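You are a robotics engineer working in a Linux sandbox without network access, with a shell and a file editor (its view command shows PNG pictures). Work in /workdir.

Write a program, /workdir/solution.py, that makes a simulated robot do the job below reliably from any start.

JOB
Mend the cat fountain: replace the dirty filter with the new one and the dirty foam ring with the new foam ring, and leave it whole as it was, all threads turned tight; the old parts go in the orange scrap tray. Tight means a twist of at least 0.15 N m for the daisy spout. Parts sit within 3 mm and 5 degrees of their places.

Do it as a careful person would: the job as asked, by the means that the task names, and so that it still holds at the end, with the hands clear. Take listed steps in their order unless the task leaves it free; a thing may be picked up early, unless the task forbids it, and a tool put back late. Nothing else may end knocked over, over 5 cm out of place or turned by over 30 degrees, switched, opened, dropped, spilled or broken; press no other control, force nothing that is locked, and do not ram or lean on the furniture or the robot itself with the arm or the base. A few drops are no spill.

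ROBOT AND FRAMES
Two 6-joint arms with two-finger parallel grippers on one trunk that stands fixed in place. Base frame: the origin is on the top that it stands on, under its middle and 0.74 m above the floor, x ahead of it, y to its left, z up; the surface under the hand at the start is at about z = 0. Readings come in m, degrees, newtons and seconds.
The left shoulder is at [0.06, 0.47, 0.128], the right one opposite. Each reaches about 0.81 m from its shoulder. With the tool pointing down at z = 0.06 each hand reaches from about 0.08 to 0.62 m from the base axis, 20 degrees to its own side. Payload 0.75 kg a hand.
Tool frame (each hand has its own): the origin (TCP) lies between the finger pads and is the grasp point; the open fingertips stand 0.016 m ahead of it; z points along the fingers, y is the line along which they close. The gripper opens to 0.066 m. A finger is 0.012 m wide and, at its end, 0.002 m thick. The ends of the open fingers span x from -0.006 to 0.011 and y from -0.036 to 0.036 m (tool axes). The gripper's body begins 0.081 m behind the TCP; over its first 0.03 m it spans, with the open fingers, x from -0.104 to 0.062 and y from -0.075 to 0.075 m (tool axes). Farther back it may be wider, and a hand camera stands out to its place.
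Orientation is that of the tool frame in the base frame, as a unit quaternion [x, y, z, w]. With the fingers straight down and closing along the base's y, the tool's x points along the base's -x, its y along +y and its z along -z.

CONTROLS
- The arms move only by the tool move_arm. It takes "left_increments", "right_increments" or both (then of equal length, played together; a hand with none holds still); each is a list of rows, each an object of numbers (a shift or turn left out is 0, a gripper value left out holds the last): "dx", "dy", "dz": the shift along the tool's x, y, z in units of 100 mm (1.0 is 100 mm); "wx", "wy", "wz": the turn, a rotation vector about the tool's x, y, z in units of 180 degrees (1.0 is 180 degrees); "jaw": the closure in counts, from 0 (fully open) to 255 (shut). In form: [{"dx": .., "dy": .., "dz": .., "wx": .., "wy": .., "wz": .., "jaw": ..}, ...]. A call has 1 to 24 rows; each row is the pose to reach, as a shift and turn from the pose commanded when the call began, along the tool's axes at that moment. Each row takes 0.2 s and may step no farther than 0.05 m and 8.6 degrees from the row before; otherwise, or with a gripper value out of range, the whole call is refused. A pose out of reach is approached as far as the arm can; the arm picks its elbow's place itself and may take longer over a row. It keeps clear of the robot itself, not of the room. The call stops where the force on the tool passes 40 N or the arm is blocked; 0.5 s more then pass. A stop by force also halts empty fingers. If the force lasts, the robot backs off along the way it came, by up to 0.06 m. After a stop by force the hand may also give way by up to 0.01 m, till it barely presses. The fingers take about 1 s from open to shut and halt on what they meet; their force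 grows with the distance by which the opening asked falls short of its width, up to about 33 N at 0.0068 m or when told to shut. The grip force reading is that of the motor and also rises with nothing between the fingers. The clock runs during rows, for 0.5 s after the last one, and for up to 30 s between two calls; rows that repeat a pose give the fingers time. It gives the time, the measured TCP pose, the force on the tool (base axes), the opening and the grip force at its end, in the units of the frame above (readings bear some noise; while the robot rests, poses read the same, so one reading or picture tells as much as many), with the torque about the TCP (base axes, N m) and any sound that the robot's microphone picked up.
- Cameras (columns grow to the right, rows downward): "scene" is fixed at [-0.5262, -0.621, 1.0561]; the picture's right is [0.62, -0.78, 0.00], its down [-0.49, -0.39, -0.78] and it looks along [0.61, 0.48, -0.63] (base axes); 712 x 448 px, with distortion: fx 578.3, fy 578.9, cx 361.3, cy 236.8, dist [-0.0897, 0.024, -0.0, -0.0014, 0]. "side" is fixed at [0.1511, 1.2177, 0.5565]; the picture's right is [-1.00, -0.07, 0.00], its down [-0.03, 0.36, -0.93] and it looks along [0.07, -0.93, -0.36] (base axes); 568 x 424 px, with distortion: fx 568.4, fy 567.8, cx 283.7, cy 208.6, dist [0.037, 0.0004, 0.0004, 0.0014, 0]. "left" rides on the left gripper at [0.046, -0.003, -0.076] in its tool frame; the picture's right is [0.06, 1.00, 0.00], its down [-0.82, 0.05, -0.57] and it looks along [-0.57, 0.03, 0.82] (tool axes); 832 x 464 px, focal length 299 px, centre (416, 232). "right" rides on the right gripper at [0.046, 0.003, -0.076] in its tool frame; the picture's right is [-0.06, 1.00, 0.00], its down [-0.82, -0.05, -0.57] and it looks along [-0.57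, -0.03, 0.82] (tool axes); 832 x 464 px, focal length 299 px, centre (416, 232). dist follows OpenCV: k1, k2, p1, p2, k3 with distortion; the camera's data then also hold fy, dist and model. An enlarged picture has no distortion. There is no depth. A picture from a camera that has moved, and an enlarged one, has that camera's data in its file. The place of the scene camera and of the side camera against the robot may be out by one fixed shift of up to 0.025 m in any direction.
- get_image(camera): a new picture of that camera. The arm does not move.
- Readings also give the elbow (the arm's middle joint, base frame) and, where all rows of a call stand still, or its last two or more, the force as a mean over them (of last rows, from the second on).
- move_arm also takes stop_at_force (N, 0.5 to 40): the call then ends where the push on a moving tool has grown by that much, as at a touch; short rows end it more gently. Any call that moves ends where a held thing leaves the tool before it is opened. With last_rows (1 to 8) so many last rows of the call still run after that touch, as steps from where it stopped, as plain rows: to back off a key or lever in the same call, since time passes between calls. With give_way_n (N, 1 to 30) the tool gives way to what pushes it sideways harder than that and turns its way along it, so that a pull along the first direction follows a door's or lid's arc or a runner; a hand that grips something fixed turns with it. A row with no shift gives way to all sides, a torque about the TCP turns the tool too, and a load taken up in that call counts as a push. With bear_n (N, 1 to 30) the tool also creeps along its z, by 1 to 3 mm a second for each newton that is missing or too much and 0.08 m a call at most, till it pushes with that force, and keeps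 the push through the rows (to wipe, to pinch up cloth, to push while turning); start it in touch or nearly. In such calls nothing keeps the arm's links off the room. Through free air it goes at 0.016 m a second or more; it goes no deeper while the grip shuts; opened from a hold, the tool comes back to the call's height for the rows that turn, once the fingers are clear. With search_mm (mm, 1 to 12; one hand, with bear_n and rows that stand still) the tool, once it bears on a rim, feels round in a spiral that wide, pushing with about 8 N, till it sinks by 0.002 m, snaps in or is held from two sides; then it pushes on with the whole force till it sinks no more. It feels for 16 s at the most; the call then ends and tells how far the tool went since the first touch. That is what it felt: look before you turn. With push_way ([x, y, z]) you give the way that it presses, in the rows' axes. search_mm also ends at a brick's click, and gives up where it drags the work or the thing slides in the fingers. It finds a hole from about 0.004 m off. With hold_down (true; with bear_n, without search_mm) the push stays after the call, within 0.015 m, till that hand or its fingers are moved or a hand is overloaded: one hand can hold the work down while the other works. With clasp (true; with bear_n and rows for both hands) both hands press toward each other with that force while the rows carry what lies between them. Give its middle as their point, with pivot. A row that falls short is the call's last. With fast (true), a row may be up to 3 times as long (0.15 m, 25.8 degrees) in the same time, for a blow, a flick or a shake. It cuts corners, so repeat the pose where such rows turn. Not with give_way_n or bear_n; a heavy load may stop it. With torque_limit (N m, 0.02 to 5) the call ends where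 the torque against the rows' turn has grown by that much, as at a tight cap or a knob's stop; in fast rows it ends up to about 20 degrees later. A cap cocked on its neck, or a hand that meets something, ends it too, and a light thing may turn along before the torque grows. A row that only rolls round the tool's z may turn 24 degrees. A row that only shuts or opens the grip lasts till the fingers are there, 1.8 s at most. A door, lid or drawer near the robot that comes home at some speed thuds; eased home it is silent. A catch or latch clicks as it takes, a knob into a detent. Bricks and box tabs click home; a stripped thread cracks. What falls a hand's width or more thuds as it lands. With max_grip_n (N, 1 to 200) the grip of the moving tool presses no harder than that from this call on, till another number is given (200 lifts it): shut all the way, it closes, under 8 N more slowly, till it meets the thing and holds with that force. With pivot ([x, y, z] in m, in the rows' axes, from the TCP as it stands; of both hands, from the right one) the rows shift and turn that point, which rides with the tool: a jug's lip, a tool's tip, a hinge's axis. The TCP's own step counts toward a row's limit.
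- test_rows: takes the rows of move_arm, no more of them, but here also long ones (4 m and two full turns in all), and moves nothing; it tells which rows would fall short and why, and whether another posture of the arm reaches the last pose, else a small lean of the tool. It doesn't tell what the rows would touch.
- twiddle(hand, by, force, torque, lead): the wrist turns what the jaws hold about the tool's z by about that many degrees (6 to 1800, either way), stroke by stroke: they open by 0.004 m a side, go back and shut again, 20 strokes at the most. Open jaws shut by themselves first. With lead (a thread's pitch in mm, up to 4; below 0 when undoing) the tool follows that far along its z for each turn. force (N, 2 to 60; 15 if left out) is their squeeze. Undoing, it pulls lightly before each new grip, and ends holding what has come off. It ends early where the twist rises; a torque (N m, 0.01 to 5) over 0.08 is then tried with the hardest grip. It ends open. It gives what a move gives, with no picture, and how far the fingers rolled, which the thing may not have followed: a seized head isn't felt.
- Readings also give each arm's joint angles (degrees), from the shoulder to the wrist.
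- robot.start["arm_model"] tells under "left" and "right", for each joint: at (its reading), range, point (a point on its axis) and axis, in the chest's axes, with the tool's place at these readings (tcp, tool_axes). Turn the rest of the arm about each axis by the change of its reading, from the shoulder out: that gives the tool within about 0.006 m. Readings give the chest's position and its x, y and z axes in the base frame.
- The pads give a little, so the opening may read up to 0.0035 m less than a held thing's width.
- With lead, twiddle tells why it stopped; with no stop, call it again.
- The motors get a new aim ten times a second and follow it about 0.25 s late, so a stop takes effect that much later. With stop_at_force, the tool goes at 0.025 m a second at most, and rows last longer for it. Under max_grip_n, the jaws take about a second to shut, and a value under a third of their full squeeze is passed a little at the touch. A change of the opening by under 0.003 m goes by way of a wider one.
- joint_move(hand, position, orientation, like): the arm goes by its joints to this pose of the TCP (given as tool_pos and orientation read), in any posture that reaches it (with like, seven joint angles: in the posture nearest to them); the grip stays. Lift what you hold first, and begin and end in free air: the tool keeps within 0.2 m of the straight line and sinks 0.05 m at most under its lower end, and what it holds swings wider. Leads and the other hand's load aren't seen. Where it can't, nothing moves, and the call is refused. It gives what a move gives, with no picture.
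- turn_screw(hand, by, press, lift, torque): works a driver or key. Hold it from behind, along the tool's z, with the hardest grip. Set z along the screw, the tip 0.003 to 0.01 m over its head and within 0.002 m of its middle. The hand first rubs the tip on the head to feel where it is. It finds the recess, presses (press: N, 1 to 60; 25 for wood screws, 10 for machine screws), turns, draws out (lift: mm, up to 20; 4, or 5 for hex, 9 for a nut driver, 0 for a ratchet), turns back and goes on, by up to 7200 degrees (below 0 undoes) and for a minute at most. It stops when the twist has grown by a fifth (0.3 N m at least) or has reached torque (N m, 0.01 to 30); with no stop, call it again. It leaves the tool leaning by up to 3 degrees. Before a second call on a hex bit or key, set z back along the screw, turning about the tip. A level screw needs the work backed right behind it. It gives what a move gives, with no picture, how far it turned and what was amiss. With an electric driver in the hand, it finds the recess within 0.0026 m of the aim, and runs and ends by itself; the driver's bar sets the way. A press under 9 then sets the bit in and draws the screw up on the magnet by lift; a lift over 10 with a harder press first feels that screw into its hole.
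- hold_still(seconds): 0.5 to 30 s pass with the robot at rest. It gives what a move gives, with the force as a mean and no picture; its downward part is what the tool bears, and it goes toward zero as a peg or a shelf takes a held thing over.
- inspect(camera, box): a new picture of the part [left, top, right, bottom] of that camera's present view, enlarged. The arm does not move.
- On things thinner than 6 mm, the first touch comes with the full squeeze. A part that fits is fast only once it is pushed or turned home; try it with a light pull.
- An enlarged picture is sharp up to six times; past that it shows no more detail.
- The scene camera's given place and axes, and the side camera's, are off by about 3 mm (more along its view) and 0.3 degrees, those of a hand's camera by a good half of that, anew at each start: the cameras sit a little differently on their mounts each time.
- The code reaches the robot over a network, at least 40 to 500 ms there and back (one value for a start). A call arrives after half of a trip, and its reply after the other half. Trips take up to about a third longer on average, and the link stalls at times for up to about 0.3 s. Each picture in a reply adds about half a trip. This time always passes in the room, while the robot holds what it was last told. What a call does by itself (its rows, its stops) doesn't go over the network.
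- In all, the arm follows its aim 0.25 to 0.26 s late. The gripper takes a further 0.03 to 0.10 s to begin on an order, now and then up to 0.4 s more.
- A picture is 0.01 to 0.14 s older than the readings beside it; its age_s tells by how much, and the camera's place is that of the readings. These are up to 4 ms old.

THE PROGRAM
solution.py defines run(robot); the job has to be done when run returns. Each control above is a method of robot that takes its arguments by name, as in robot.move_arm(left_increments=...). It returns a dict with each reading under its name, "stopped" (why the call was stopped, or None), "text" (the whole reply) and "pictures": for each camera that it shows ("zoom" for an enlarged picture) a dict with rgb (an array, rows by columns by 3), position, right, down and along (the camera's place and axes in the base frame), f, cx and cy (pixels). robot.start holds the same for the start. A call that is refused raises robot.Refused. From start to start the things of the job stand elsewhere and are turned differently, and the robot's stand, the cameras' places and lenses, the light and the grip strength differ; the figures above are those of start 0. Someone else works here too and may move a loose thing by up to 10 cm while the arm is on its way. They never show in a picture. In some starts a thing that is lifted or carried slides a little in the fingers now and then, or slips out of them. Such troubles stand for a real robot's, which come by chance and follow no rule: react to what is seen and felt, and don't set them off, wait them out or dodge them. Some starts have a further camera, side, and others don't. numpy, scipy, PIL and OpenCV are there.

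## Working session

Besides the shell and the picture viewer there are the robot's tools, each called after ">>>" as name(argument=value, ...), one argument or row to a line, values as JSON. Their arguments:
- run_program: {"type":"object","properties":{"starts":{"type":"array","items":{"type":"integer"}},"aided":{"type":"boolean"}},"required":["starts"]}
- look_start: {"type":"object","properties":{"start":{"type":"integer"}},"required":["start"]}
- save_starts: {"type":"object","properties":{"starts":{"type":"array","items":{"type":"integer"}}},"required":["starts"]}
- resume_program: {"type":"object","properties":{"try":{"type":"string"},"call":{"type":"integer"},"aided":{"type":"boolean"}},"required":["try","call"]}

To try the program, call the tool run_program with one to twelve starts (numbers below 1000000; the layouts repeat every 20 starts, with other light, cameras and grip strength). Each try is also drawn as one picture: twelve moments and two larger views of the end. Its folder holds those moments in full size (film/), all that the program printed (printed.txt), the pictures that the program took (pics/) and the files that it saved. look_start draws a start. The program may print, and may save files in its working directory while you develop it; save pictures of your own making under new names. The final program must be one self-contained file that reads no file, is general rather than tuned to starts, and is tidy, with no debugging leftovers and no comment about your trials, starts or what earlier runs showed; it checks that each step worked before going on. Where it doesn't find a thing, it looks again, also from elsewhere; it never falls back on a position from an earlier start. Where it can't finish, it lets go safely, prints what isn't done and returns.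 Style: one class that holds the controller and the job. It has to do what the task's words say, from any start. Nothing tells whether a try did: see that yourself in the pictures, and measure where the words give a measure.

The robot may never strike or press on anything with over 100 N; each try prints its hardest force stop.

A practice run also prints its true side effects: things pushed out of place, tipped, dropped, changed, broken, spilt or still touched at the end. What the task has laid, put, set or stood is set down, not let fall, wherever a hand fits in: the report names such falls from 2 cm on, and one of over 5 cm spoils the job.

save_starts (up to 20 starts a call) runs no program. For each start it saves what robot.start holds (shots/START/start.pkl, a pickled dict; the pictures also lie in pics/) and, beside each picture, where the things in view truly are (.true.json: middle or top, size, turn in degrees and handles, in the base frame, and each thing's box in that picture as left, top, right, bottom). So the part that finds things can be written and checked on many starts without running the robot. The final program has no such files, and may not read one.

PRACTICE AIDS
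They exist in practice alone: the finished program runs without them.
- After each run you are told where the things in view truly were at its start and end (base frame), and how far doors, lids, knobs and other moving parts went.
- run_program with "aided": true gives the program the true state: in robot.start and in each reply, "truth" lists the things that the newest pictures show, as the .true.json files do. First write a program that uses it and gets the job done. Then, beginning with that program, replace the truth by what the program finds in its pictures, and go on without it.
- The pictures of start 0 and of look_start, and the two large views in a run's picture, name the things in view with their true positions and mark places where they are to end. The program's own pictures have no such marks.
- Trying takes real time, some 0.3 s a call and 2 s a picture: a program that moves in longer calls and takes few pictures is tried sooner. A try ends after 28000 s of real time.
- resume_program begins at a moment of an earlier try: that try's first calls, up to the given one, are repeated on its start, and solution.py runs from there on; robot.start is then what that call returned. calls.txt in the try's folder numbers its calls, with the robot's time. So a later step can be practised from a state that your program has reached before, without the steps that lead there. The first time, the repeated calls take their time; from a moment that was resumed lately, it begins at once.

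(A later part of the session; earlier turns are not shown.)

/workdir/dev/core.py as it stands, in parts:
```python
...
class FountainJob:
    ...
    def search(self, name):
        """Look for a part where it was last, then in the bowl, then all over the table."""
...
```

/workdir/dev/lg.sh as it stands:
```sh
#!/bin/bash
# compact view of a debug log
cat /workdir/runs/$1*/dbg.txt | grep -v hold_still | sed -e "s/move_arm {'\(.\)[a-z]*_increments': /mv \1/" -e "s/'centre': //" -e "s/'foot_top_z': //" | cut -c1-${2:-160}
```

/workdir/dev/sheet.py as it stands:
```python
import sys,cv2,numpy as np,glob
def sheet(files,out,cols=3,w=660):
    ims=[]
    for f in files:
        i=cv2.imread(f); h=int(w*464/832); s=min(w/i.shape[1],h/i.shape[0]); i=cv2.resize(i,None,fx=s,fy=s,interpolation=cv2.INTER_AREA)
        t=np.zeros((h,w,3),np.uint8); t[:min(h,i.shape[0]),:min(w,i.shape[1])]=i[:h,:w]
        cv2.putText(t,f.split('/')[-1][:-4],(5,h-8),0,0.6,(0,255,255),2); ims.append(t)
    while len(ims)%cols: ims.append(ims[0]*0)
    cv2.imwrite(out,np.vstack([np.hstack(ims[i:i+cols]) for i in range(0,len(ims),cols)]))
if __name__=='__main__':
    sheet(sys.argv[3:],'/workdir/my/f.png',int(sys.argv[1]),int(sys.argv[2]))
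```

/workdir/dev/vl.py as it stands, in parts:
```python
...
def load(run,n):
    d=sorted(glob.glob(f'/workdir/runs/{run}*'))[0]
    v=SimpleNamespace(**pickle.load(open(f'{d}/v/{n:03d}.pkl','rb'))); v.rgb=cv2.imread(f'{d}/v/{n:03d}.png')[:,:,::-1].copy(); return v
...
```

```bash
cd /workdir/dev; ./lg.sh 033_start213 190 | awk '/STEP 7/{f=1} f' | head -64
```

```text
@ STEP 7 clear the bowl #372 t=562 cpu=46 04:04
> pick left new filter t=562
> approach left new filter t=562
#373 t=564 mv l2, 'max_grip_n': 200} p [271.5  -1.  234.7] tilt [ 4.1 -9.7] yaw -66 F [2.1, -5.1, -2.4] Mz -0.05 gap 63.5 0.0 
  easiest left new filter [120. 286.  42.] yaw -139 z [ 0.26  0.26 -0.93] crowd 0.60
#374 t=568 mv l15} p [ 98.2 308.9 138.5] tilt [14.5 13.1] yaw -139 F [-0.2, -10.6, 0.1] Mz -0.05 gap 63.5 0.1 
#376 look left
#377 t=571 mv l5} p [136.  265.  134.2] tilt [14.6 14.4] yaw -139 F [-2.2, 9.8, -1.4] Mz 0.17 gap 63.5 0.0 
#379 look left
  fit bowl 1 1 ('sup 0.87 n 69 like 1.00', [80.7, 251.8, -0.0], '0.0')
  ~ see True bowl [ 80.7 251.8   0. ] lean 0.0 err [-2.3  0.8  0. ] true tilt 0 yaw -85.0
  fit new filter 2 1 ('sup 0.81 n 197 like 0.89', [122.7, 289.0, 23.5], '8.3')
  ~ see True new filter [122.7 289.   23.5] lean 8.3 err [-4.3  1.   3.5] true tilt 5 yaw -34.0
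#380 t=574 mv l1} p [116.9 284.3 138.3] tilt [14.7 13.2] yaw -139 F [1.1, -9.9, 0.2] Mz -0.19 gap 63.5 0.0 
  easiest left new filter [120. 283.  42.] yaw -139 z [ 0.26  0.38 -0.89] crowd 1.23
#381 t=575 mv l2} p [ 97.4 304.6 135. ] tilt [14.4 21.3] yaw -139 F [0.5, -0.9, 4.6] Mz -0.08 gap 63.5 0.0 
#383 look left
#384 t=578 mv l5} p [137.2 262.6 134.4] tilt [14.5 21.9] yaw -139 F [-2.2, 9.4, -2.3] Mz 0.08 gap 63.5 0.1 
#386 look left
  fit bowl 1 1 ('sup 0.88 n 66 like 1.00', [80.6, 251.9, 0.0], '0.0')
  ~ see True bowl [ 80.6 251.9   0. ] lean 0.0 err [-2.4  0.9  0. ] true tilt 0 yaw -85.0
  fit new filter 2 1 ('sup 0.79 n 186 like 0.92', [123.2, 289.8, 22.9], '7.8')
  ~ see True new filter [123.2 289.8  22.9] lean 7.8 err [-3.8  1.8  2.9] true tilt 5 yaw -34.0
#387 t=581 mv l1} p [118.2 281.9 138.2] tilt [14.5 20.8] yaw -139 F [0.7, -10.4, -1.2] Mz -0.14 gap 63.5 0.1 
#388 t=582 mv l2, 'max_grip_n': 200} p [118.1 283.  138.8] tilt [14.6 20.7] yaw -139 F [1.0, -9.8, -1.5] Mz -0.12 gap 63.5 0.1 
#389 t=584 mv l9} p [118.1 284.8 100.8] tilt [14.5 21.6] yaw -138 F [-0.9, -5.2, 0.2] Mz 0.09 gap 63.5 0.0 
#390 t=587 mv l8} p [120.3 284.   99.4] tilt [14.8 21.7] yaw -139 F [1.5, -1.2, -2.2] Mz -0.03 gap 63.5 0.1 
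#392 look left
  fit new filter 3 1 ('sup 0.78 n 289 like 0.92', [123.2, 289.9, 23.2], '8.1')
  ~ see True new filter [123.2 289.9  23.2] lean 8.1 err [-3.8  1.9  3.2] true tilt 5 yaw -34.0
#393 t=590 mv l2} p [119.8 283.2  91.2] tilt [14.9 22. ] yaw -138 F [-0.1, -1.4, 5.1] Mz 0.14 gap 63.5 0.1 
#394 t=591 mv l2} p [119.6 283.5  83.9] tilt [15.  21.9] yaw -139 F [0.4, -0.4, 5.1] Mz 0.11 gap 63.5 0.1 
#395 t=592 mv l2} p [119.7 282.9  76.6] tilt [14.8 21.9] yaw -139 F [-0.4, 0.1, 6.2] Mz 0.08 gap 63.5 0.0 
#396 t=593 mv l2} p [119.7 284.7  68.5] tilt [14.7 21.8] yaw -139 F [-1.2, -1.3, 5.9] Mz 0.11 gap 63.5 0.1 
#397 t=594 mv l2} p [119.8 283.   61.7] tilt [14.8 21.8] yaw -139 F [-0.5, -1.2, 6.3] Mz 0.1 gap 63.5 0.1 
#398 t=595 mv l2} p [119.9 283.6  53. ] tilt [14.7 21.8] yaw -139 F [0.2, -1.5, 5.9] Mz 0.11 gap 63.5 0.1 
#399 t=596 mv l2} p [120.8 283.8  44.9] tilt [15. 22.] yaw -139 F [-1.6, -1.0, 5.7] Mz 0.1 gap 63.5 0.1 
#400 t=597 mv l1} p [119.7 283.7  41.4] tilt [15.  22.2] yaw -139 F [0.4, -1.3, 6.7] Mz 0.05 gap 63.5 0.1 
  glide True [-0.1  0.1 -0.3]
#401 t=598 mv l2, 'max_grip_n': 15} p [119.9 283.4  40.7] tilt [15.2 22.1] yaw -139 F [0.5, -3.3, 7.4] Mz 0.01 gap 54.4 12.7 
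#402 t=600 mv l3} p [118.6 283.2  50.9] tilt [14.6 22. ] yaw -138 F [-0.9, -3.5, -17.8] Mz -0.07 gap 54.2 15.5 
#403 t=601 mv l3} p [119.4 283.8  63.4] tilt [14.9 22. ] yaw -138 F [-0.2, -2.8, -17.1] Mz 0.04 gap 53.7 15.3 
#404 t=602 mv l3} p [119.5 284.2  75.6] tilt [14.9 21.9] yaw -139 F [-0.1, -3.7, -17.4] Mz -0.05 gap 53.8 15.4 
#405 t=604 mv l3} p [119.5 282.8  87.4] tilt [15.  22.2] yaw -139 F [1.2, -3.6, -17.8] Mz -0.03 gap 53.8 15.2 
#406 t=605 mv l3} p [118.3 284.3  98.6] tilt [15.  22.4] yaw -138 F [-1.0, -2.7, -17.7] Mz -0.1 gap 53.8 15.1 
#407 t=606 mv l3} p [119.5 284.2 111.1] tilt [15.3 22.1] yaw -139 F [-0.4, -1.0, -20.0] Mz -0.15 gap 53.8 15.2 
  glide True [-0.4  0.8 -0.4]
#408 t=607 mv l2} p [119.9 285.7 134.4] tilt [15.2 22.4] yaw -139 F [0.0, -2.4, -20.1] Mz -0.1 gap 54.1 17.0 
#410 look left
  ~ held new filter [122.5 293.6 117.5] lean 8.2 err [-7.5 -0.4 20.5] true tilt 34 yaw -32.0
  in_hand [-2.  -0.  18.9] [23.8 -0. ]
> set_down left t=608
  easiest left new filter [206.  85.  18.] yaw -128 z [ 0.25  0.33 -0.91] crowd 0.14
#411 t=612 mv l10} p [208.4  87.6 126.7] tilt [14.1 20.3] yaw -128 F [-3.7, 17.9, -13.0] Mz -0.15 gap 54.4 17.0 
#413 look left
  ~ held new filter [210.9  94.  108.6] lean 1.7 err [-7.1 -3.  23.6] true tilt 35 yaw -21.0
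  in_hand [-2.  -0.  18.9] [23.8 -0. ]
#414 t=616 mv l6} p [206.8  88.1  55.5] tilt [15.2 19.8] yaw -128 F [-4.4, 4.4, 4.5] Mz -0.11 gap 44.2 7.6 {'stopped': 'stopped in row 6 (left hand): the held thing left the tool; the comman
@ TROUBLE in set_down #414 Trouble('the left hand met something (stopped in row 6 (left hand): the held thing left the tool; the commanded pose is now the measured one)')
@ RETRY
#415 t=617 mv l2, 'max_grip_n': 200} p [206.7  87.6  55.4] tilt [15.  19.6] yaw -128 F [-0.1, -0.2, 1.3] Mz 0.1 gap 55.9 0.0 
#416 t=619 mv l7} p [210.2  88.1 161.8] tilt [15.1 18.7] yaw -128 F [0.4, -1.2, -6.9] Mz -0.09 gap 55.9 0.0 
> recover left new filter t=619
#417 t=620 mv l2, 'max_grip_n': 200} p [210.2  87.8 162.6] tilt [15.1 18.6] yaw -128 F [0.2, -4.6, -5.4] Mz 0.02 gap 66.1 0.1 
```

```bash
cd /workdir/dev; grep -h "out of reach" ../runs/033_start200/dbg.txt | head -2 | cut -c150-700; echo; grep -h "out of reach" ../runs/033_start208/dbg.txt | cut -c1-500 | head -3; echo; grep -h "out of reach" ../runs/033_start228/dbg.txt | cut -c1-500; 
cat > t20.py <<'E'
import glob,re,os,sys
# lifts of new rings out of the bowl: forces
for d in sorted(glob.glob('/workdir/runs/0[23]*_start*')):
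    if not os.path.exists(d+'/dbg.txt'): continue
    L=open(d+'/dbg.txt').read().split('\n'); name=None
    for i,l in enumerate(L):
        m=re.match(r'> pick (\w+) (.*) t=',l)
        if m: name=m[2]; bowl=None; part=None
        if l.startswith('  ~ see True bowl'): bowl=l
        if name and l.startswith('  ~ see True '+name): part=l
        if name and name.startswith('new') and bowl and "'max_grip_n': 15" in l:
            F=[]
            for k in L[i+1:i+14]:
                m=re.search(r' F \[.*?, .*?, (.*?)\]',k)
                if m: F.append(round(float(m[1])))
                if 'look' in k: break
            m=re.search(r'\[(.*?)\] lean (\S+)',part); import numpy as np
            p=np.array(m[1].split(),float); b=np.array(re.search(r'\[(.*?)\]',bowl)[1].split(),float)
            print(os.path.basename(d),name,'r %.0f z %.0f'%(np.hypot(*(p-b)[:2]),p[2]),'lean',m[2],F); name=None
E
python3 t20.py
```

```text
reach, approached as far as the arm can': "row 8 (row 8: the arm would meet the robot's body; short by 0.006 m and 1.0 degrees)"}
 reach, approached as far as the arm can': "row 8 (row 8: the arm would meet the robot's body; short by 0.01 m and 2.0 degrees)"}

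#595 t=1048 move_arm {'left_increments': 24} p [ 63.8  58.1 133.7] tilt [ 3.  -0.9] yaw -176 F [1.0, 14.7, -2.7] Mz -0.07 gap 65.9 0.0 {'left hand out of reach, approached as far as the arm can': "row 16 (row 16: the arm would meet the robot's body; short by 0.004 m and 6.0 degrees)"}
#598 t=1052 move_arm {'left_increments': 11} p [ 63.6  57.4 134.2] tilt [ 3.  -0.9] yaw -176 F [0.9, 10.5, -2.5] Mz -0.09 gap 65.9 0.1 {'left hand out of reach, approached as far as the arm can': "row 1 (row 1: the arm would meet the robot's body; short by 0.005 m and 2.0 degrees)"}
#601 t=1055 move_arm {'left_increments': 11} p [ 63.3  57.  134.4] tilt [ 2.9 -1. ] yaw -176 F [0.6, 8.3, -1.7] Mz -0.07 gap 65.9 0.2 {'left hand out of reach, approached as far as the arm can': "row 1 (row 1: the arm would meet the robot's body; short by 0.005 m and 2.0 degrees)"}

#617 t=1022 move_arm {'left_increments': 24} p [105.1  77.8 136.6] tilt [ 31.7 -11. ] yaw -160 F [2.1, 11.7, -2.3] Mz -0.28 gap 51.5 12.6 {'left hand out of reach, approached as far as the arm can': "row 22 (row 22: the arm would meet the robot's body; short by 0.003 m and 3.0 degrees)"}
030_start120 new foam ring r 54 z 7 lean 3.5 [-10, -9, -9, -9, -9, -9, -8, -8, -8]
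030_start128 new foam ring r 102 z 46 lean 6.2 [2, -1, -8, -8, 3, 4]
030_start128 new foam ring r 160 z -4 lean 0.5 [4, 5, -2, -3, -2, -2]
030_start129 new filter r 59 z 28 lean 19.6 [-9, -9, -8, -9, -7, -8, -7]
030_start129 new foam ring r 53 z 5 lean 6.4 [-9, -8, -9, -9, -9, -9, -8, -8, -8]
030_start133 new filter r 57 z 26 lean 5.6 [-19, -17, -17, -9, -9, -8, -9]
030_start136 new filter r 58 z 29 lean 15.6 [-9, -9, -8, -9, -9, -8, -8]
030_start148 new foam ring r 94 z 68 lean 5.7 [-14, -13, 2, 2, -8, -7, -8]
030_start148 new foam ring r 41 z 21 lean 33.0 [-9, -9, -8, -8, -8, -8, -6, -7]
030_start157 new filter r 87 z 69 lean 1.4 [0, 0, -9, -9, -3]
032_start148 new foam ring r 93 z 58 lean 7.8 [0, -12, -11, -14, -10, -2, 3]
032_start148 new foam ring r 94 z 63 lean 6.7 [4, -15, -14, -16, -14]
032_start148 new foam ring r 124 z -0 lean 0.5 [-9]
033_start200 new foam ring r 54 z 7 lean 3.9 [-10, -9, -9, -9, -9, -10, -8, -9, -9]
033_start208 new foam ring r 94 z 59 lean 6.8 [2, -13, -14, -6, -1, -13]
033_start208 new foam ring r 94 z 65 lean 7.4 [-1, -11, -10, 0, 0, -7]
033_start209 new filter r 59 z 29 lean 20.5 [-8, -8, -8, -9, -7, -7, -8]
033_start209 new foam ring r 56 z 10 lean 3.7 [-7, -8, -8, -8, -8, -8, -8, -8, -7]
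033_start213 new filter r 57 z 23 lean 8.1 [-18, -17, -17, -18, -18, -20, -20]
033_start216 new filter r 58 z 30 lean 17.8 [-8, -8, -9, -8, -9, -8, -7]
033_start217 new filter r 90 z 70 lean 0.5 [-9, -9, -9]
033_start217 new foam ring r 54 z 7 lean 4.3 [-9, -8, -9, -8, -9, -9, -9, -9, -8]
033_start228 new foam ring r 94 z 57 lean 6.3 [3, -11, -14, -12, 10, 9, 10, 11]
033_start228 new foam ring r 94 z 63 lean 7.2 [5, -11, -6, -7, -15]
033_start228 new foam ring r 161 z -1 lean 0.6 [-9]
033_start237 new filter r 93 z 59 lean 6.8 [4, -14, -12, 3, 3, 6, 18, -9]
033_start237 new filter r 51 z 19 lean 23.8 [-10, -9, -9, -9, -10, -9, -8, -8]
033_start237 new foam ring r 54 z 6 lean 3.4 [-9, -9, -9, -7, -10, -9, -9, -9, -8]
033_start257 new filter r 94 z 64 lean 6.3 [10, -17, -16, -18, -17]
033_start257 new filter r 92 z 70 lean 0.8 [-10, -9, -8, -8]
033_start257 new foam ring r 55 z 6 lean 1.8 [-9, -10, -9, -9, -8, -9, -9, -10, -8]
```

```bash
cd /workdir/dev; python3 sheet.py 3 520 ../runs/033_start213/v/{376,386,392,410,413}.png ../runs/033_start213/film/$(ls ../runs/033_start213/film | tail -1)
```

```text
(no output)
```

View /workdir/my/f.png

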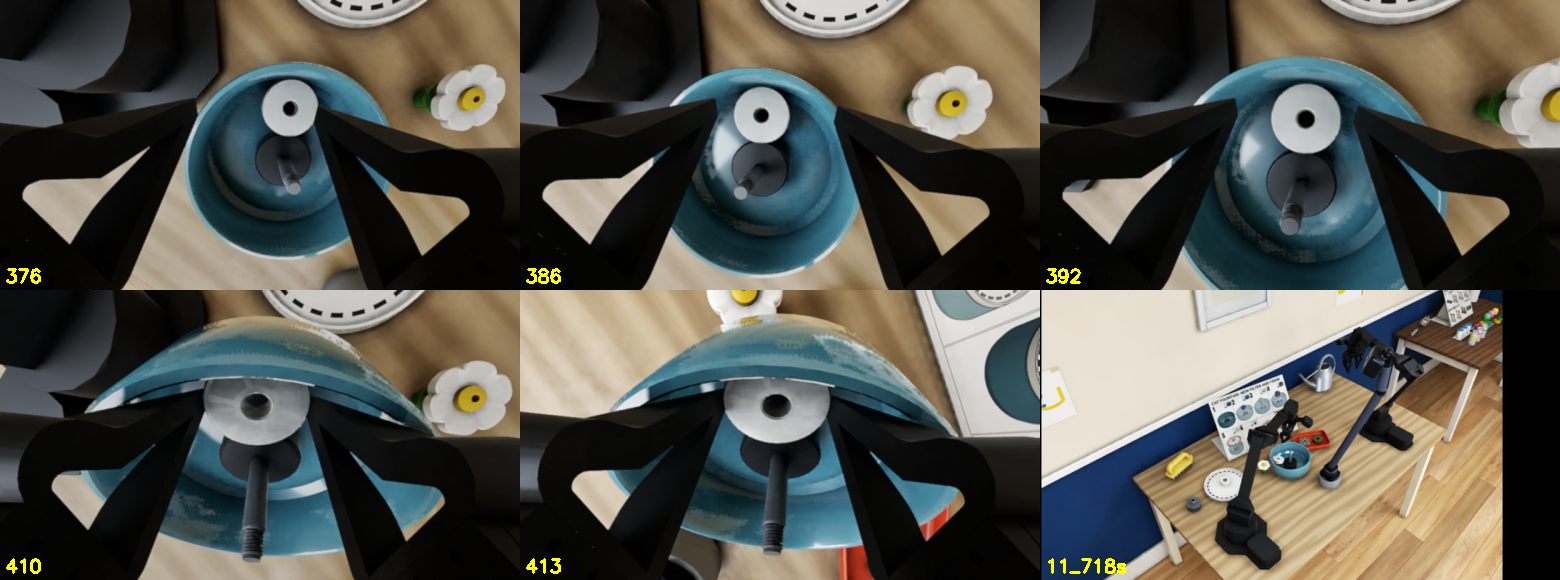

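```bash
cd /workdir/dev; cat > t21.py <<'E'
import glob,pickle,sys,re,numpy as np
name=sys.argv[1]
for run in sys.argv[2:]:
    T={int(l.split()[0]):float(l.split()[1]) for l in open(f'/workdir/runs/{run}/calls.txt') if l[0].isdigit()}
    last=None; print(run); lt=-99
    for f in sorted(glob.glob(f'/workdir/runs/{run}/v/*.pkl'),key=lambda f:int(f.split('/')[-1][:-4])):
        d=pickle.load(open(f,'rb')); t=d['truth'].get(name); b=d['truth'].get('cat fountain')
        if not t or not b: continue
        e=np.array(t['centre'])-b['centre']
        if np.hypot(*e[:2])>.13 or np.hypot(*e[:2])<.01: continue
        row='r %.0f az %.0f zc %.0f tilt %s yaw %.0f | bowl %s tilt %s'%(np.hypot(*e[:2])*1e3,np.degrees(np.arctan2(e[1],e[0]))-b['yaw'],t['centre'][2]*1e3,t.get('tilt'),t['yaw']-b['yaw'],b['centre'],b.get('tilt'))
        if row!=last and T[d['n']]>lt+25: print('  ',d['n'],T[d['n']],row); lt=T[d['n']]
        last=row
E
python3 t21.py "new filter" 033_start213 030_start133 033_start209 | cut -c1-120; ./lg.sh 030_start133 170 | awk '/STEP 7/{f=1} f' | grep -A12 "'max_grip_n': 15" | head -14
```

```text
033_start213
   4 7.4 r 71 az 128 zc 15 tilt 1 yaw 25 | bowl [0.084, 0.247, 0.047] tilt 0
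   98 167.5 r 57 az 125 zc 19 tilt 4 yaw 51 | bowl [0.084, 0.249, 0.047] tilt 0
   123 217.7 r 57 az 125 zc 25 tilt 5 yaw 51 | bowl [0.083, 0.251, 0.047] tilt 0
   285 437.3 r 57 az 125 zc 29 tilt 5 yaw 51 | bowl [0.083, 0.251, 0.047] tilt 0
   339 513.7 r 57 az 125 zc 30 tilt 5 yaw 51 | bowl [0.083, 0.251, 0.047] tilt 0
   410 608.6 r 56 az 118 zc 120 tilt 34 yaw 45 | bowl [0.088, 0.257, 0.098] tilt 37
   437 646.9 r 57 az 124 zc 35 tilt 11 yaw 51 | bowl [0.186, 0.052, 0.047] tilt 0
   464 679.9 r 57 az 122 zc 37 tilt 16 yaw 51 | bowl [0.187, 0.054, 0.047] tilt 0
   491 713.3 r 57 az 124 zc 38 tilt 16 yaw 51 | bowl [0.192, 0.058, 0.047] tilt 0
030_start133
   4 7.7 r 71 az 128 zc 15 tilt 1 yaw 25 | bowl [0.084, 0.247, 0.047] tilt 0
   97 162.0 r 57 az 123 zc 22 tilt 4 yaw 47 | bowl [0.084, 0.247, 0.047] tilt 0
   121 208.7 r 57 az 124 zc 29 tilt 5 yaw 50 | bowl [0.084, 0.248, 0.047] tilt 0
   182 284.4 r 57 az 124 zc 31 tilt 5 yaw 50 | bowl [0.084, 0.248, 0.047] tilt 0
   225 338.0 r 58 az 124 zc 31 tilt 5 yaw 50 | bowl [0.084, 0.248, 0.047] tilt 0
   323 464.6 r 57 az 123 zc 33 tilt 6 yaw 51 | bowl [0.084, 0.248, 0.047] tilt 0
   385 543.5 r 44 az 123 zc 123 tilt 23 yaw 49 | bowl [0.094, 0.256, 0.047] tilt 0
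033_start209
   199 348.9 r 57 az 124 zc 36 tilt 18 yaw -40 | bowl [0.147, 0.186, 0.047] tilt 0
   349 563.1 r 57 az 124 zc 36 tilt 19 yaw -40 | bowl [0.147, 0.186, 0.047] tilt 0
   411 651.0 r 57 az 125 zc 124 tilt 19 yaw -40 | bowl [0.147, 0.186, 0.047] tilt 0
#376 t=534 mv l2, 'max_grip_n': 15} p [121.  281.7  44. ] tilt [11.9 12. ] yaw -146 F [-0.8, 2.6, 9.6] Mz -0.05 gap 55.6 13.0 
#377 t=535 mv l3} p [119.3 282.8  54.7] tilt [11.6 12.1] yaw -146 F [-1.0, -3.5, -18.8] Mz -0.09 gap 55.0 13.5 
#378 t=536 mv l3} p [119.9 282.5  66.3] tilt [11.5 12.2] yaw -146 F [-0.2, -3.5, -17.1] Mz -0.12 gap 55.2 13.3 
#379 t=537 mv l3} p [119.9 281.6  77.2] tilt [11.8 11.9] yaw -146 F [0.9, -3.7, -16.9] Mz -0.07 gap 55.2 12.8 
#380 t=539 mv l3} p [120.9 281.   93.2] tilt [11.9 11.3] yaw -146 F [-0.5, -2.2, -8.7] Mz -0.06 gap 54.8 14.1 
#381 t=540 mv l3} p [122.1 281.9 100.7] tilt [12.  11.8] yaw -146 F [0.4, -1.4, -9.3] Mz -0.03 gap 54.8 14.2 
#382 t=541 mv l3} p [121.7 281.4 112.8] tilt [12.1 11.9] yaw -146 F [0.2, -1.6, -8.0] Mz -0.12 gap 54.8 14.3 
  glide True [ 0.6 -0.3  0.4]
#383 t=542 mv l2} p [121.3 281.1 134.6] tilt [12.  11.8] yaw -146 F [1.7, -3.1, -8.6] Mz -0.1 gap 54.8 13.9 
#385 look left
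  fit new filter 1 5 ('sup 0.51 n 85 like 1.00', [124.7, 285.0, 113.4], '6.4')
  ~ held new filter [124.7 285.  113.4] lean 6.4 err [-2.3 -0.   9.4] true tilt 23 yaw -33.0
  in_hand [-3.2  0.  22.4] [12.3  1.5]
--
```

```bash
cd /workdir/dev; for r in 208 228 237 257 217; do echo == $r; ./lg.sh 033_start$r 150 | awk '/STEP 7/{f=1} /slip_on/{f=0} f' | grep -E "^(@ [LT]|> steady|  %|  ~ see True new|  easiest left new)" | sed -e 's/  ~ see True new //' -e 's/  easiest left new [a-z ]*/ G /' -e 's/lean.*true//' | awk '/^ G /{g=$0;next} /LOOSE/{print g} {if($0!=p)print; p=$0}' | cut -c1-125 | head -42; done
```

```text
== 208
foam ring [89.5 82.6 32. ]  tilt 6 yaw -96.0
> steady_bowl left t=671
foam ring [88.4 82.1 45.9]  tilt 6 yaw -96.0
> steady_bowl left t=731
foam ring [87.7 82.4 53. ]  tilt 5 yaw -95.0
> steady_bowl left t=792
foam ring [87.2 82.4 56.1]  tilt 5 yaw -96.0
> steady_bowl left t=841
foam ring [87.2 82.6 58.7]  tilt 5 yaw -96.0
foam ring [87.1 82.6 58.6]  tilt 5 yaw -96.0
 G [85. 86. 72.] yaw -262 z [ 0.14 -0.15 -0.98] crowd 1.88
@ LOOSE new foam ring #513
  % bowl [0.184, 0.101, 0.047] 0 -67.0 ring [0.089, 0.095, 0.071] 6 in [-8. -3.  6.] z 77.6 gap 49.2 -6.9
  % bowl [0.183, 0.1, 0.048] 1 -66.0 ring [0.088, 0.092, 0.075] 5 in [-8. -2.  6.] z 82.2 gap 49.3 -10.0
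  % bowl [0.182, 0.108, 0.049] 1 -61.0 ring [0.089, 0.093, 0.076] 6 in [-11.  -3.   6.] z 83.8 gap 48.2 -6.4
  % bowl [0.183, 0.107, 0.049] 1 -61.0 ring [0.089, 0.092, 0.077] 6 in [-11.  -3.   6.] z 84.7 gap 48.2 -7.4
  % bowl [0.183, 0.107, 0.049] 1 -61.0 ring [0.089, 0.092, 0.078] 6 in [-11.  -3.   6.] z 85.5 gap 48.2 -6.7
  % bowl [0.183, 0.108, 0.05] 2 -61.0 ring [0.09, 0.093, 0.081] 5 in [-12.  -3.   6.] z 89.1 gap 48.2 -9.9
  % bowl [0.183, 0.108, 0.051] 3 -61.0 ring [0.09, 0.092, 0.083] 4 in [-11.  -3.   6.] z 90.5 gap 48.2 -8.5
  % bowl [0.183, 0.107, 0.051] 3 -61.0 ring [0.09, 0.092, 0.084] 4 in [-11.  -3.   6.] z 91.7 gap 47.7 -6.8
  % bowl [0.181, 0.114, 0.047] 0 -66.0 ring [0.085, 0.107, 0.075] 7 in [-30.   1.  20.] z 100.6 gap 0.0 -4.3
@ TROUBLE in pick #540 Trouble('the left hand met something (stopped in row 1 (left hand): the held thing left the tool; the 
foam ring [ 84.7 108.1  64. ]  tilt 7 yaw -101.0
foam ring [ 84.7 106.9  64.9]  tilt 7 yaw -101.0
foam ring [ 84.6 106.9  65. ]  tilt 7 yaw -101.0
 G [ 83. 106.  80.] yaw -87 z [ 0.13 -0.01 -0.99] crowd 3.20
@ LOOSE new foam ring #570
  % bowl [0.181, 0.116, 0.047] 0 -63.0 ring [0.086, 0.104, 0.076] 7 in [-2.  3.  9.] z 84.6 gap 49.5 -6.8
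  % bowl [0.182, 0.116, 0.047] 0 -54.0 ring [0.056, 0.034, 0.009] 180 in [-63. -42.  81.] z 91.2 gap 0.1 -0.2
@ TROUBLE in pick #578 Trouble('the left hand met something (stopped in row 1 (left hand): the held thing left the tool; the 
foam ring [52.8 35.2 -0.2]  tilt 180 yaw 47.0
@ TROUBLE in approach #595 Trouble('the left hand met something (the end of its reach)')
@ TROUBLE in approach #598 Trouble('the left hand met something (the end of its reach)')
@ TROUBLE in approach #601 Trouble('the left hand met something (the end of its reach)')
@ TROUBLE in approach #604 Trouble('the left hand met something (the end of its reach)')
@ TROUBLE in approach #607 Trouble('the left hand met something (the end of its reach)')
@ TROUBLE in approach #610 Trouble('the left hand met something (the end of its reach)')
== 228
foam ring [92.1 81.7 26.1]  tilt 6 yaw -99.0
> steady_bowl left t=622
foam ring [91.5 81.  39.5]  tilt 7 yaw -99.0
> steady_bowl left t=683
foam ring [90.6 81.5 50.9]  tilt 5 yaw -98.0
> steady_bowl left t=746
foam ring [90.8 81.6 54.2]  tilt 5 yaw -98.0
> steady_bowl left t=796
foam ring [90.3 81.6 57.1]  tilt 5 yaw -98.0
foam ring [90.4 81.5 57. ]  tilt 5 yaw -98.0
 G [88. 85. 70.] yaw -265 z [ 0.14 -0.16 -0.98] crowd 1.51
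@ LOOSE new foam ring #515
  % bowl [0.186, 0.092, 0.048] 0 -71.0 ring [0.091, 0.093, 0.07] 5 in [-8. -4.  6.] z 76.5 gap 48.6 -9.0
  % bowl [0.184, 0.095, 0.047] 0 -82.0 ring [0.091, 0.114, 0.07] 6 in [-32.  -6.   7.] z 82.3 gap 7.0 -7.4
  % bowl [0.184, 0.095, 0.047] 0 -83.0 ring [0.091, 0.115, 0.071] 6 in [-33.  -6.   7.] z 82.6 gap 7.3 -5.4
  % bowl [0.184, 0.095, 0.047] 0 -83.0 ring [0.091, 0.115, 0.072] 6 in [-33.  -6.   6.] z 82.6 gap 7.3 0.5
  % bowl [0.184, 0.095, 0.047] 0 -83.0 ring [0.091, 0.115, 0.072] 7 in [-33.  -6.   6.] z 82.9 gap 7.2 -3.2
  % bowl [0.186, 0.095, 0.047] 0 -84.0 ring [0.093, 0.117, 0.073] 7 in [-37.  -7.  12.] z 90.5 gap 0.0 -4.5
@ TROUBLE in pick #542 Trouble('the left hand met something (stopped in row 1 (left hand): the held thing left the tool; the 
foam ring [ 92.  117.1  62. ]  tilt 7 yaw -119.0
foam ring [ 91.6 116.1  62.5]  tilt 7 yaw -119.0
foam ring [ 91.6 116.2  62.8]  tilt 7 yaw -119.0
 G [ 90. 118.  79.] yaw -105 z [ 0.08 -0.23 -0.97] crowd 2.10
@ LOOSE new foam ring #572
  % bowl [0.185, 0.095, 0.049] 2 -84.0 ring [0.093, 0.117, 0.078] 5 in [2. 3. 6.] z 83.6 gap 49.3 -11.4
  % bowl [0.185, 0.095, 0.05] 2 -84.0 ring [0.093, 0.117, 0.08] 5 in [3. 4. 5.] z 85.0 gap 49.4 -10.4
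  % bowl [0.185, 0.095, 0.05] 2 -84.0 ring [0.093, 0.116, 0.081] 5 in [3. 4. 5.] z 86.3 gap 49.7 -8.1
  % bowl [0.185, 0.094, 0.05] 2 -84.0 ring [0.093, 0.116, 0.081] 5 in [3. 4. 6.] z 87.1 gap 49.7 -7.3
@ TROUBLE in pick #586 Trouble('the left hand met something (stopped in row 1 (left hand): the held thing left the tool; the 
foam ring [16.4 93.  -1. ]  tilt 180 yaw -143.0
foam ring [16.4 93.  -1.7]  tilt 180 yaw -143.0
foam ring [16.5 92.8 -1. ]  tilt 180 yaw -143.0
== 237
filter [216.5 208.2  58.9]  tilt 7 yaw -81.0
filter [216.5 208.2  59. ]  tilt 7 yaw -81.0
 G [215. 207.  69.] yaw -125 z [ 0.09 -0.07 -0.99] crowd 0.00
@ LOOSE new filter #513
  % bowl [0.289, 0.154, 0.047] 0 -20.0 ring [0.211, 0.21, 0.071] 7 in [ 0. -3.  6.] z 77.6 gap 52.9 -3.6
  % bowl [0.28, 0.142, 0.047] 0 -9.0 ring [0.193, 0.178, 0.076] 9 in [-35.  -2.   7.] z 82.1 gap 8.0 0.3
  % bowl [0.28, 0.142, 0.047] 0 -8.0 ring [0.193, 0.176, 0.077] 0 in [-36.  -1.   6.] z 82.7 gap 7.5 -7.3
  % bowl [0.281, 0.145, 0.047] 0 -7.0 ring [0.192, 0.176, 0.077] 0 in [-37.   0.   6.] z 82.3 gap 7.0 0.4
  % bowl [0.281, 0.145, 0.047] 0 -7.0 ring [0.192, 0.176, 0.077] 0 in [-37.   0.   6.] z 82.4 gap 7.0 0.3
  % bowl [0.281, 0.149, 0.048] 1 -5.0 ring [0.193, 0.177, 0.08] 1 in [-36.   2.   6.] z 85.4 gap 6.7 -12.2
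  % bowl [0.283, 0.151, 0.05] 2 -4.0 ring [0.195, 0.177, 0.083] 2 in [-36.   3.   5.] z 87.9 gap 6.5 -14.2
  % bowl [0.284, 0.151, 0.05] 2 -4.0 ring [0.195, 0.177, 0.084] 2 in [-36.   2.   6.] z 89.5 gap 6.5 -12.5
  % bowl [0.285, 0.151, 0.052] 3 -3.0 ring [0.197, 0.175, 0.087] 3 in [-36.   4.   6.] z 92.3 gap 6.4 -13.0
  % bowl [0.285, 0.151, 0.052] 4 -3.0 ring [0.197, 0.175, 0.088] 4 in [-36.   3.   6.] z 93.7 gap 6.4 -12.6
  % bowl [0.286, 0.151, 0.053] 4 -3.0 ring [0.198, 0.174, 0.089] 4 in [-36.   4.   7.] z 94.6 gap 6.4 -10.5
  % bowl [0.287, 0.154, 0.054] 5 0.0 ring [0.198, 0.172, 0.093] 5 in [-37.   6.   6.] z 97.7 gap 5.9 -13.8
  % bowl [0.287, 0.153, 0.055] 6 0.0 ring [0.198, 0.172, 0.094] 6 in [-36.   6.   6.] z 99.0 gap 5.9 -12.5
  % bowl [0.287, 0.153, 0.055] 6 0.0 ring [0.198, 0.172, 0.094] 6 -51.0 r 91 tcp [214.2 205.   99.2] gap 5.9
@ TROUBLE in pick #561 Trouble('the left hand met something (stopped in row 2 (left hand): the held thing left the tool; the 
filter [232.6 164.   20.9]  tilt 155 yaw -144.0
filter [233.8 162.8  18.7]  tilt 155 yaw -144.0
filter [233.8 162.8  18.6]  tilt 155 yaw -144.0
filter [140.1   9.4  -0.1]  tilt 180 yaw -176.0
foam ring [274.  106.3   9.3]  tilt 1 yaw -54.0
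foam ring [274.1 106.4   9.5]  tilt 1 yaw -54.0
foam ring [274.6 107.6   6.4]  tilt 1 yaw -54.0
== 257
filter [199.6 175.3  64.6]  tilt 6 yaw -59.0
filter [199.4 175.3  64.5]  tilt 6 yaw -59.0
filter [199.4 175.2  64.5]  tilt 6 yaw -59.0
 G [198. 174.  79.] yaw -104 z [ 0.1  -0.04 -0.99] crowd 0.00
@ LOOSE new filter #523
  % bowl [0.28, 0.14, 0.05] 2 14.0 ring [0.188, 0.139, 0.083] 2 in [-36.  -0.  -1.] z 81.8 gap 8.3 -14.0
  % bowl [0.28, 0.14, 0.051] 3 14.0 ring [0.188, 0.138, 0.085] 3 in [-37.  -0.  -1.] z 83.4 gap 8.3 -12.1
  % bowl [0.281, 0.14, 0.051] 3 14.0 ring [0.189, 0.137, 0.086] 3 in [-37.   0.  -1.] z 84.7 gap 8.3 -10.2
  % bowl [0.281, 0.141, 0.053] 4 15.0 ring [0.19, 0.137, 0.089] 4 in [-37.   1.  -0.] z 88.2 gap 8.4 -13.2
  % bowl [0.282, 0.141, 0.053] 5 15.0 ring [0.191, 0.136, 0.09] 5 in [-37.   1.   0.] z 89.7 gap 8.4 -12.3
  % bowl [0.282, 0.141, 0.054] 5 16.0 ring [0.191, 0.135, 0.091] 5 in [-37.   1.   0.] z 90.4 gap 8.4 -10.5
  % bowl [0.281, 0.144, 0.055] 6 17.0 ring [0.191, 0.136, 0.093] 6 in [-37.   2.   1.] z 92.8 gap 8.2 -12.4
  % bowl [0.282, 0.147, 0.057] 7 18.0 ring [0.193, 0.137, 0.097] 7 in [-37.   4.   0.] z 96.7 gap 8.0 -13.2
  % bowl [0.282, 0.147, 0.057] 7 19.0 ring [0.194, 0.136, 0.098] 7 in [-37.   4.   1.] z 97.8 gap 8.1 -11.3
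  % bowl [0.282, 0.147, 0.058] 8 19.0 ring [0.194, 0.136, 0.099] 8 in [-37.   4.   1.] z 98.8 gap 8.1 -10.9
  % bowl [0.283, 0.147, 0.058] 8 19.0 ring [0.194, 0.136, 0.099] 8 -34.0 r 90 tcp [199.3 172.4  99. ] gap 8.1
@ TROUBLE in pick #563 Trouble("the new filter does not come off the bowl's wall")
filter [196.3 137.3  69.9]  tilt 0 yaw -30.0
filter [196.4 137.3  69.7]  tilt 0 yaw -30.0
filter [196.4 137.4  69.8]  tilt 0 yaw -30.0
filter [249.7 -20.2  -0.5]  tilt 0 yaw -29.0
foam ring [296.8  98.6  10. ]  tilt 0 yaw -34.0
foam ring [296.5  99.8   6.7]  tilt 0 yaw -34.0
foam ring [296.4  99.9   6.5]  tilt 0 yaw -34.0
== 217
filter [217.  205.6  70.2]  tilt 0 yaw -79.0
filter [217.  205.4  69.7]  tilt 0 yaw -79.0
filter [216.8 205.5  70. ]  tilt 0 yaw -79.0
filter [119.7  57.9  -0.3]  tilt 0 yaw -78.0
foam ring [256.7 110.9   7.6]  tilt 0 yaw -80.0
foam ring [257.1 111.2   7.2]  tilt 0 yaw -80.0
```

```bash
cd /workdir/dev; python3 t21.py "new foam ring" 030_start148 030_start128 033_start208 | cut -c1-100;  python3 t21.py "new filter" 033_start217 033_start237 033_start257 030_start157| cut -c1-100
```

```text
030_start148
   5 13.3 r 90 az -110 zc 18 tilt 7 yaw -37 | bowl [0.186, 0.092, 0.047] tilt 0
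   107 199.1 r 91 az -110 zc 20 tilt 7 yaw -37 | bowl [0.187, 0.093, 0.047] tilt 0
   122 233.1 r 92 az -110 zc 21 tilt 6 yaw -35 | bowl [0.187, 0.093, 0.047] tilt 0
   134 258.8 r 92 az -110 zc 24 tilt 5 yaw -35 | bowl [0.187, 0.094, 0.047] tilt 0
   147 287.0 r 92 az -110 zc 32 tilt 6 yaw -34 | bowl [0.187, 0.094, 0.047] tilt 0
   201 367.4 r 92 az -110 zc 34 tilt 6 yaw -34 | bowl [0.187, 0.094, 0.047] tilt 0
   245 432.8 r 93 az -109 zc 36 tilt 6 yaw -34 | bowl [0.187, 0.095, 0.047] tilt 0
   304 541.4 r 93 az -109 zc 38 tilt 6 yaw -34 | bowl [0.187, 0.094, 0.047] tilt 0
   363 633.2 r 93 az -109 zc 42 tilt 6 yaw -34 | bowl [0.187, 0.094, 0.047] tilt 0
   434 749.6 r 93 az -109 zc 51 tilt 8 yaw -35 | bowl [0.188, 0.086, 0.047] tilt 0
   449 794.6 r 94 az -109 zc 63 tilt 5 yaw -34 | bowl [0.196, 0.096, 0.047] tilt 0
   485 857.4 r 94 az 251 zc 67 tilt 5 yaw -34 | bowl [0.207, 0.092, 0.047] tilt 0
   498 886.3 r 95 az 251 zc 68 tilt 5 yaw -33 | bowl [0.207, 0.092, 0.047] tilt 0
   522 926.2 r 96 az 251 zc 70 tilt 6 yaw -34 | bowl [0.198, 0.093, 0.047] tilt 0
   550 980.1 r 95 az 251 zc 73 tilt 7 yaw -35 | bowl [0.199, 0.096, 0.047] tilt 0
   560 1006.6 r 96 az 251 zc 76 tilt 6 yaw -34 | bowl [0.2, 0.097, 0.048] tilt 1
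   570 1033.0 r 95 az 250 zc 78 tilt 6 yaw -35 | bowl [0.201, 0.099, 0.049] tilt 1
   613 1093.4 r 46 az 251 zc 121 tilt 146 yaw 36 | bowl [0.202, 0.1, 0.047] tilt 0
030_start128
   5 12.9 r 89 az -109 zc 18 tilt 7 yaw -37 | bowl [0.186, 0.092, 0.047] tilt 0
   113 210.7 r 90 az -110 zc 20 tilt 7 yaw -37 | bowl [0.186, 0.093, 0.047] tilt 0
   128 243.3 r 90 az -110 zc 21 tilt 7 yaw -36 | bowl [0.183, 0.094, 0.047] tilt 0
   143 276.6 r 91 az -110 zc 25 tilt 6 yaw -34 | bowl [0.182, 0.096, 0.047] tilt 0
   156 304.5 r 91 az -110 zc 31 tilt 6 yaw -35 | bowl [0.182, 0.096, 0.047] tilt 0
   210 382.7 r 91 az -110 zc 33 tilt 6 yaw -34 | bowl [0.182, 0.096, 0.047] tilt 0
   254 448.6 r 92 az -110 zc 35 tilt 6 yaw -34 | bowl [0.182, 0.096, 0.047] tilt 0
   316 562.0 r 92 az -110 zc 37 tilt 6 yaw -35 | bowl [0.182, 0.096, 0.047] tilt 0
   375 655.2 r 93 az -109 zc 40 tilt 6 yaw -34 | bowl [0.182, 0.096, 0.047] tilt 0
   451 795.1 r 94 az -110 zc 48 tilt 7 yaw -35 | bowl [0.179, 0.073, 0.047] tilt 0
   485 854.0 r 93 az -109 zc 56 tilt 6 yaw -34 | bowl [0.173, 0.054, 0.047] tilt 0
   526 931.1 r 94 az -109 zc 62 tilt 5 yaw -33 | bowl [0.18, 0.051, 0.047] tilt 0
   536 958.0 r 95 az 251 zc 65 tilt 5 yaw -33 | bowl [0.176, 0.057, 0.047] tilt 0
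   556 1004.8 r 95 az 251 zc 69 tilt 6 yaw -33 | bowl [0.184, 0.06, 0.047] tilt 0
   580 1046.5 r 96 az 250 zc 72 tilt 6 yaw -34 | bowl [0.194, 0.061, 0.047] tilt 0
   590 1074.6 r 96 az 250 zc 74 tilt 7 yaw -34 | bowl [0.186, 0.058, 0.047] tilt 0
   600 1101.8 r 96 az 251 zc 74 tilt 7 yaw -34 | bowl [0.186, 0.057, 0.047] tilt 0
   615 1143.9 r 96 az 250 zc 75 tilt 7 yaw -35 | bowl [0.185, 0.056, 0.047] tilt 0
   625 1171.0 r 96 az 250 zc 75 tilt 7 yaw -35 | bowl [0.184, 0.056, 0.047] tilt 0
   635 1198.0 r 98 az 247 zc 93 tilt 26 yaw -43 | bowl [0.183, 0.051, 0.047] tilt 0
033_start208
   5 12.5 r 90 az -110 zc 18 tilt 7 yaw -36 | bowl [0.186, 0.092, 0.047] tilt 0
   108 186.8 r 90 az -110 zc 20 tilt 7 yaw -37 | bowl [0.186, 0.093, 0.047] tilt 0
   121 212.7 r 91 az -109 zc 21 tilt 6 yaw -35 | bowl [0.183, 0.094, 0.047] tilt 0
   136 243.8 r 91 az -109 zc 24 tilt 6 yaw -34 | bowl [0.182, 0.096, 0.047] tilt 0
   151 269.2 r 91 az -109 zc 33 tilt 6 yaw -34 | bowl [0.182, 0.096, 0.047] tilt 0
   204 341.2 r 93 az -109 zc 35 tilt 6 yaw -34 | bowl [0.183, 0.096, 0.047] tilt 0
   250 404.9 r 93 az -109 zc 37 tilt 6 yaw -34 | bowl [0.183, 0.096, 0.047] tilt 0
   311 506.3 r 93 az -109 zc 39 tilt 6 yaw -34 | bowl [0.183, 0.096, 0.047] tilt 0
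   372 598.8 r 93 az -109 zc 42 tilt 6 yaw -34 | bowl [0.183, 0.096, 0.047] tilt 0
   436 727.1 r 94 az -109 zc 56 tilt 6 yaw -34 | bowl [0.183, 0.096, 0.047] tilt 0
   458 788.3 r 95 az -109 zc 63 tilt 5 yaw -33 | bowl [0.183, 0.096, 0.047] tilt 0
   479 837.1 r 95 az -109 zc 66 tilt 5 yaw -34 | bowl [0.182, 0.096, 0.047] tilt 0
   500 882.2 r 95 az -109 zc 69 tilt 5 yaw -34 | bowl [0.182, 0.096, 0.047] tilt 0
   546 957.1 r 96 az -110 zc 75 tilt 7 yaw -35 | bowl [0.181, 0.114, 0.047] tilt 0
033_start217
   4 9.0 r 89 az 165 zc 15 tilt 7 yaw -61 | bowl [0.29, 0.15, 0.047] tilt 0
   112 217.6 r 90 az 165 zc 26 tilt 7 yaw -61 | bowl [0.29, 0.151, 0.047] tilt 0
   127 251.7 r 92 az 165 zc 39 tilt 7 yaw -61 | bowl [0.289, 0.153, 0.047] tilt 0
   139 278.9 r 92 az 165 zc 51 tilt 7 yaw -61 | bowl [0.289, 0.153, 0.047] tilt 0
   154 307.0 r 94 az 165 zc 65 tilt 7 yaw -60 | bowl [0.288, 0.154, 0.047] tilt 0
   200 376.7 r 94 az 165 zc 67 tilt 7 yaw -61 | bowl [0.288, 0.154, 0.047] tilt 0
   245 447.0 r 94 az 165 zc 68 tilt 7 yaw -61 | bowl [0.288, 0.154, 0.047] tilt 0
   299 531.8 r 95 az 164 zc 71 tilt 7 yaw -61 | bowl [0.288, 0.154, 0.047] tilt 0
   410 716.3 r 90 az 169 zc 77 tilt 0 yaw -55 | bowl [0.288, 0.154, 0.047] tilt 0
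   524 902.1 r 91 az 170 zc 127 tilt 0 yaw -55 | bowl [0.288, 0.154, 0.047] tilt 0
033_start237
   4 7.5 r 89 az 165 zc 15 tilt 7 yaw -61 | bowl [0.29, 0.15, 0.047] tilt 0
   110 172.3 r 90 az 165 zc 22 tilt 7 yaw -61 | bowl [0.29, 0.151, 0.047] tilt 0
   134 218.5 r 92 az 165 zc 45 tilt 7 yaw -60 | bowl [0.29, 0.153, 0.047] tilt 0
   152 247.1 r 94 az 165 zc 59 tilt 7 yaw -60 | bowl [0.29, 0.153, 0.047] tilt 0
   204 310.4 r 94 az 165 zc 61 tilt 7 yaw -60 | bowl [0.29, 0.153, 0.047] tilt 0
   252 372.2 r 94 az 165 zc 63 tilt 7 yaw -60 | bowl [0.29, 0.153, 0.047] tilt 0
   303 434.0 r 94 az 165 zc 64 tilt 7 yaw -61 | bowl [0.29, 0.153, 0.047] tilt 0
   410 581.7 r 95 az 165 zc 66 tilt 7 yaw -60 | bowl [0.29, 0.153, 0.047] tilt 0
   559 799.3 r 91 az 168 zc 94 tilt 6 yaw -51 | bowl [0.287, 0.153, 0.055] tilt 6
   602 852.1 r 56 az 175 zc 123 tilt 155 yaw -146 | bowl [0.283, 0.161, 0.047] tilt 0
033_start257
   5 13.1 r 89 az 165 zc 15 tilt 7 yaw -61 | bowl [0.29, 0.15, 0.047] tilt 0
   113 210.3 r 90 az 165 zc 24 tilt 7 yaw -61 | bowl [0.29, 0.151, 0.047] tilt 0
   128 243.4 r 92 az 165 zc 37 tilt 7 yaw -61 | bowl [0.289, 0.151, 0.047] tilt 0
   141 271.7 r 92 az 165 zc 49 tilt 7 yaw -61 | bowl [0.288, 0.153, 0.047] tilt 0
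   154 299.8 r 93 az 165 zc 60 tilt 7 yaw -61 | bowl [0.288, 0.153, 0.047] tilt 0
   206 372.8 r 93 az 165 zc 62 tilt 7 yaw -61 | bowl [0.288, 0.153, 0.047] tilt 0
   252 443.9 r 95 az 165 zc 65 tilt 7 yaw -61 | bowl [0.288, 0.153, 0.047] tilt 0
   305 526.5 r 95 az 165 zc 67 tilt 7 yaw -61 | bowl [0.288, 0.153, 0.047] tilt 0
   412 697.5 r 95 az 164 zc 71 tilt 6 yaw -61 | bowl [0.288, 0.153, 0.047] tilt 0
   554 937.6 r 90 az -192 zc 99 tilt 8 yaw -53 | bowl [0.283, 0.147, 0.058] tilt 8
   598 999.4 r 92 az -191 zc 126 tilt 1 yaw -52 | bowl [0.285, 0.154, 0.047] tilt 0
030_start157
   4 8.1 r 89 az 165 zc 15 tilt 7 yaw -61 | bowl [0.29, 0.15, 0.047] tilt 0
   109 183.8 r 91 az 165 zc 23 tilt 7 yaw -60 | bowl [0.29, 0.15, 0.047] tilt 0
   136 239.3 r 92 az 165 zc 47 tilt 7 yaw -60 | bowl [0.286, 0.148, 0.047] tilt 0
   152 266.6 r 94 az 165 zc 59 tilt 7 yaw -61 | bowl [0.286, 0.149, 0.047] tilt 0
   201 332.5 r 94 az 165 zc 62 tilt 7 yaw -61 | bowl [0.286, 0.149, 0.047] tilt 0
   248 397.9 r 94 az 165 zc 64 tilt 7 yaw -61 | bowl [0.286, 0.149, 0.047] tilt 0
   300 466.8 r 94 az 165 zc 67 tilt 7 yaw -61 | bowl [0.286, 0.149, 0.047] tilt 0
   406 621.2 r 95 az 164 zc 70 tilt 7 yaw -61 | bowl [0.286, 0.149, 0.047] tilt 0
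   514 784.5 r 93 az 168 zc 77 tilt 0 yaw -52 | bowl [0.29, 0.145, 0.047] tilt 0
```

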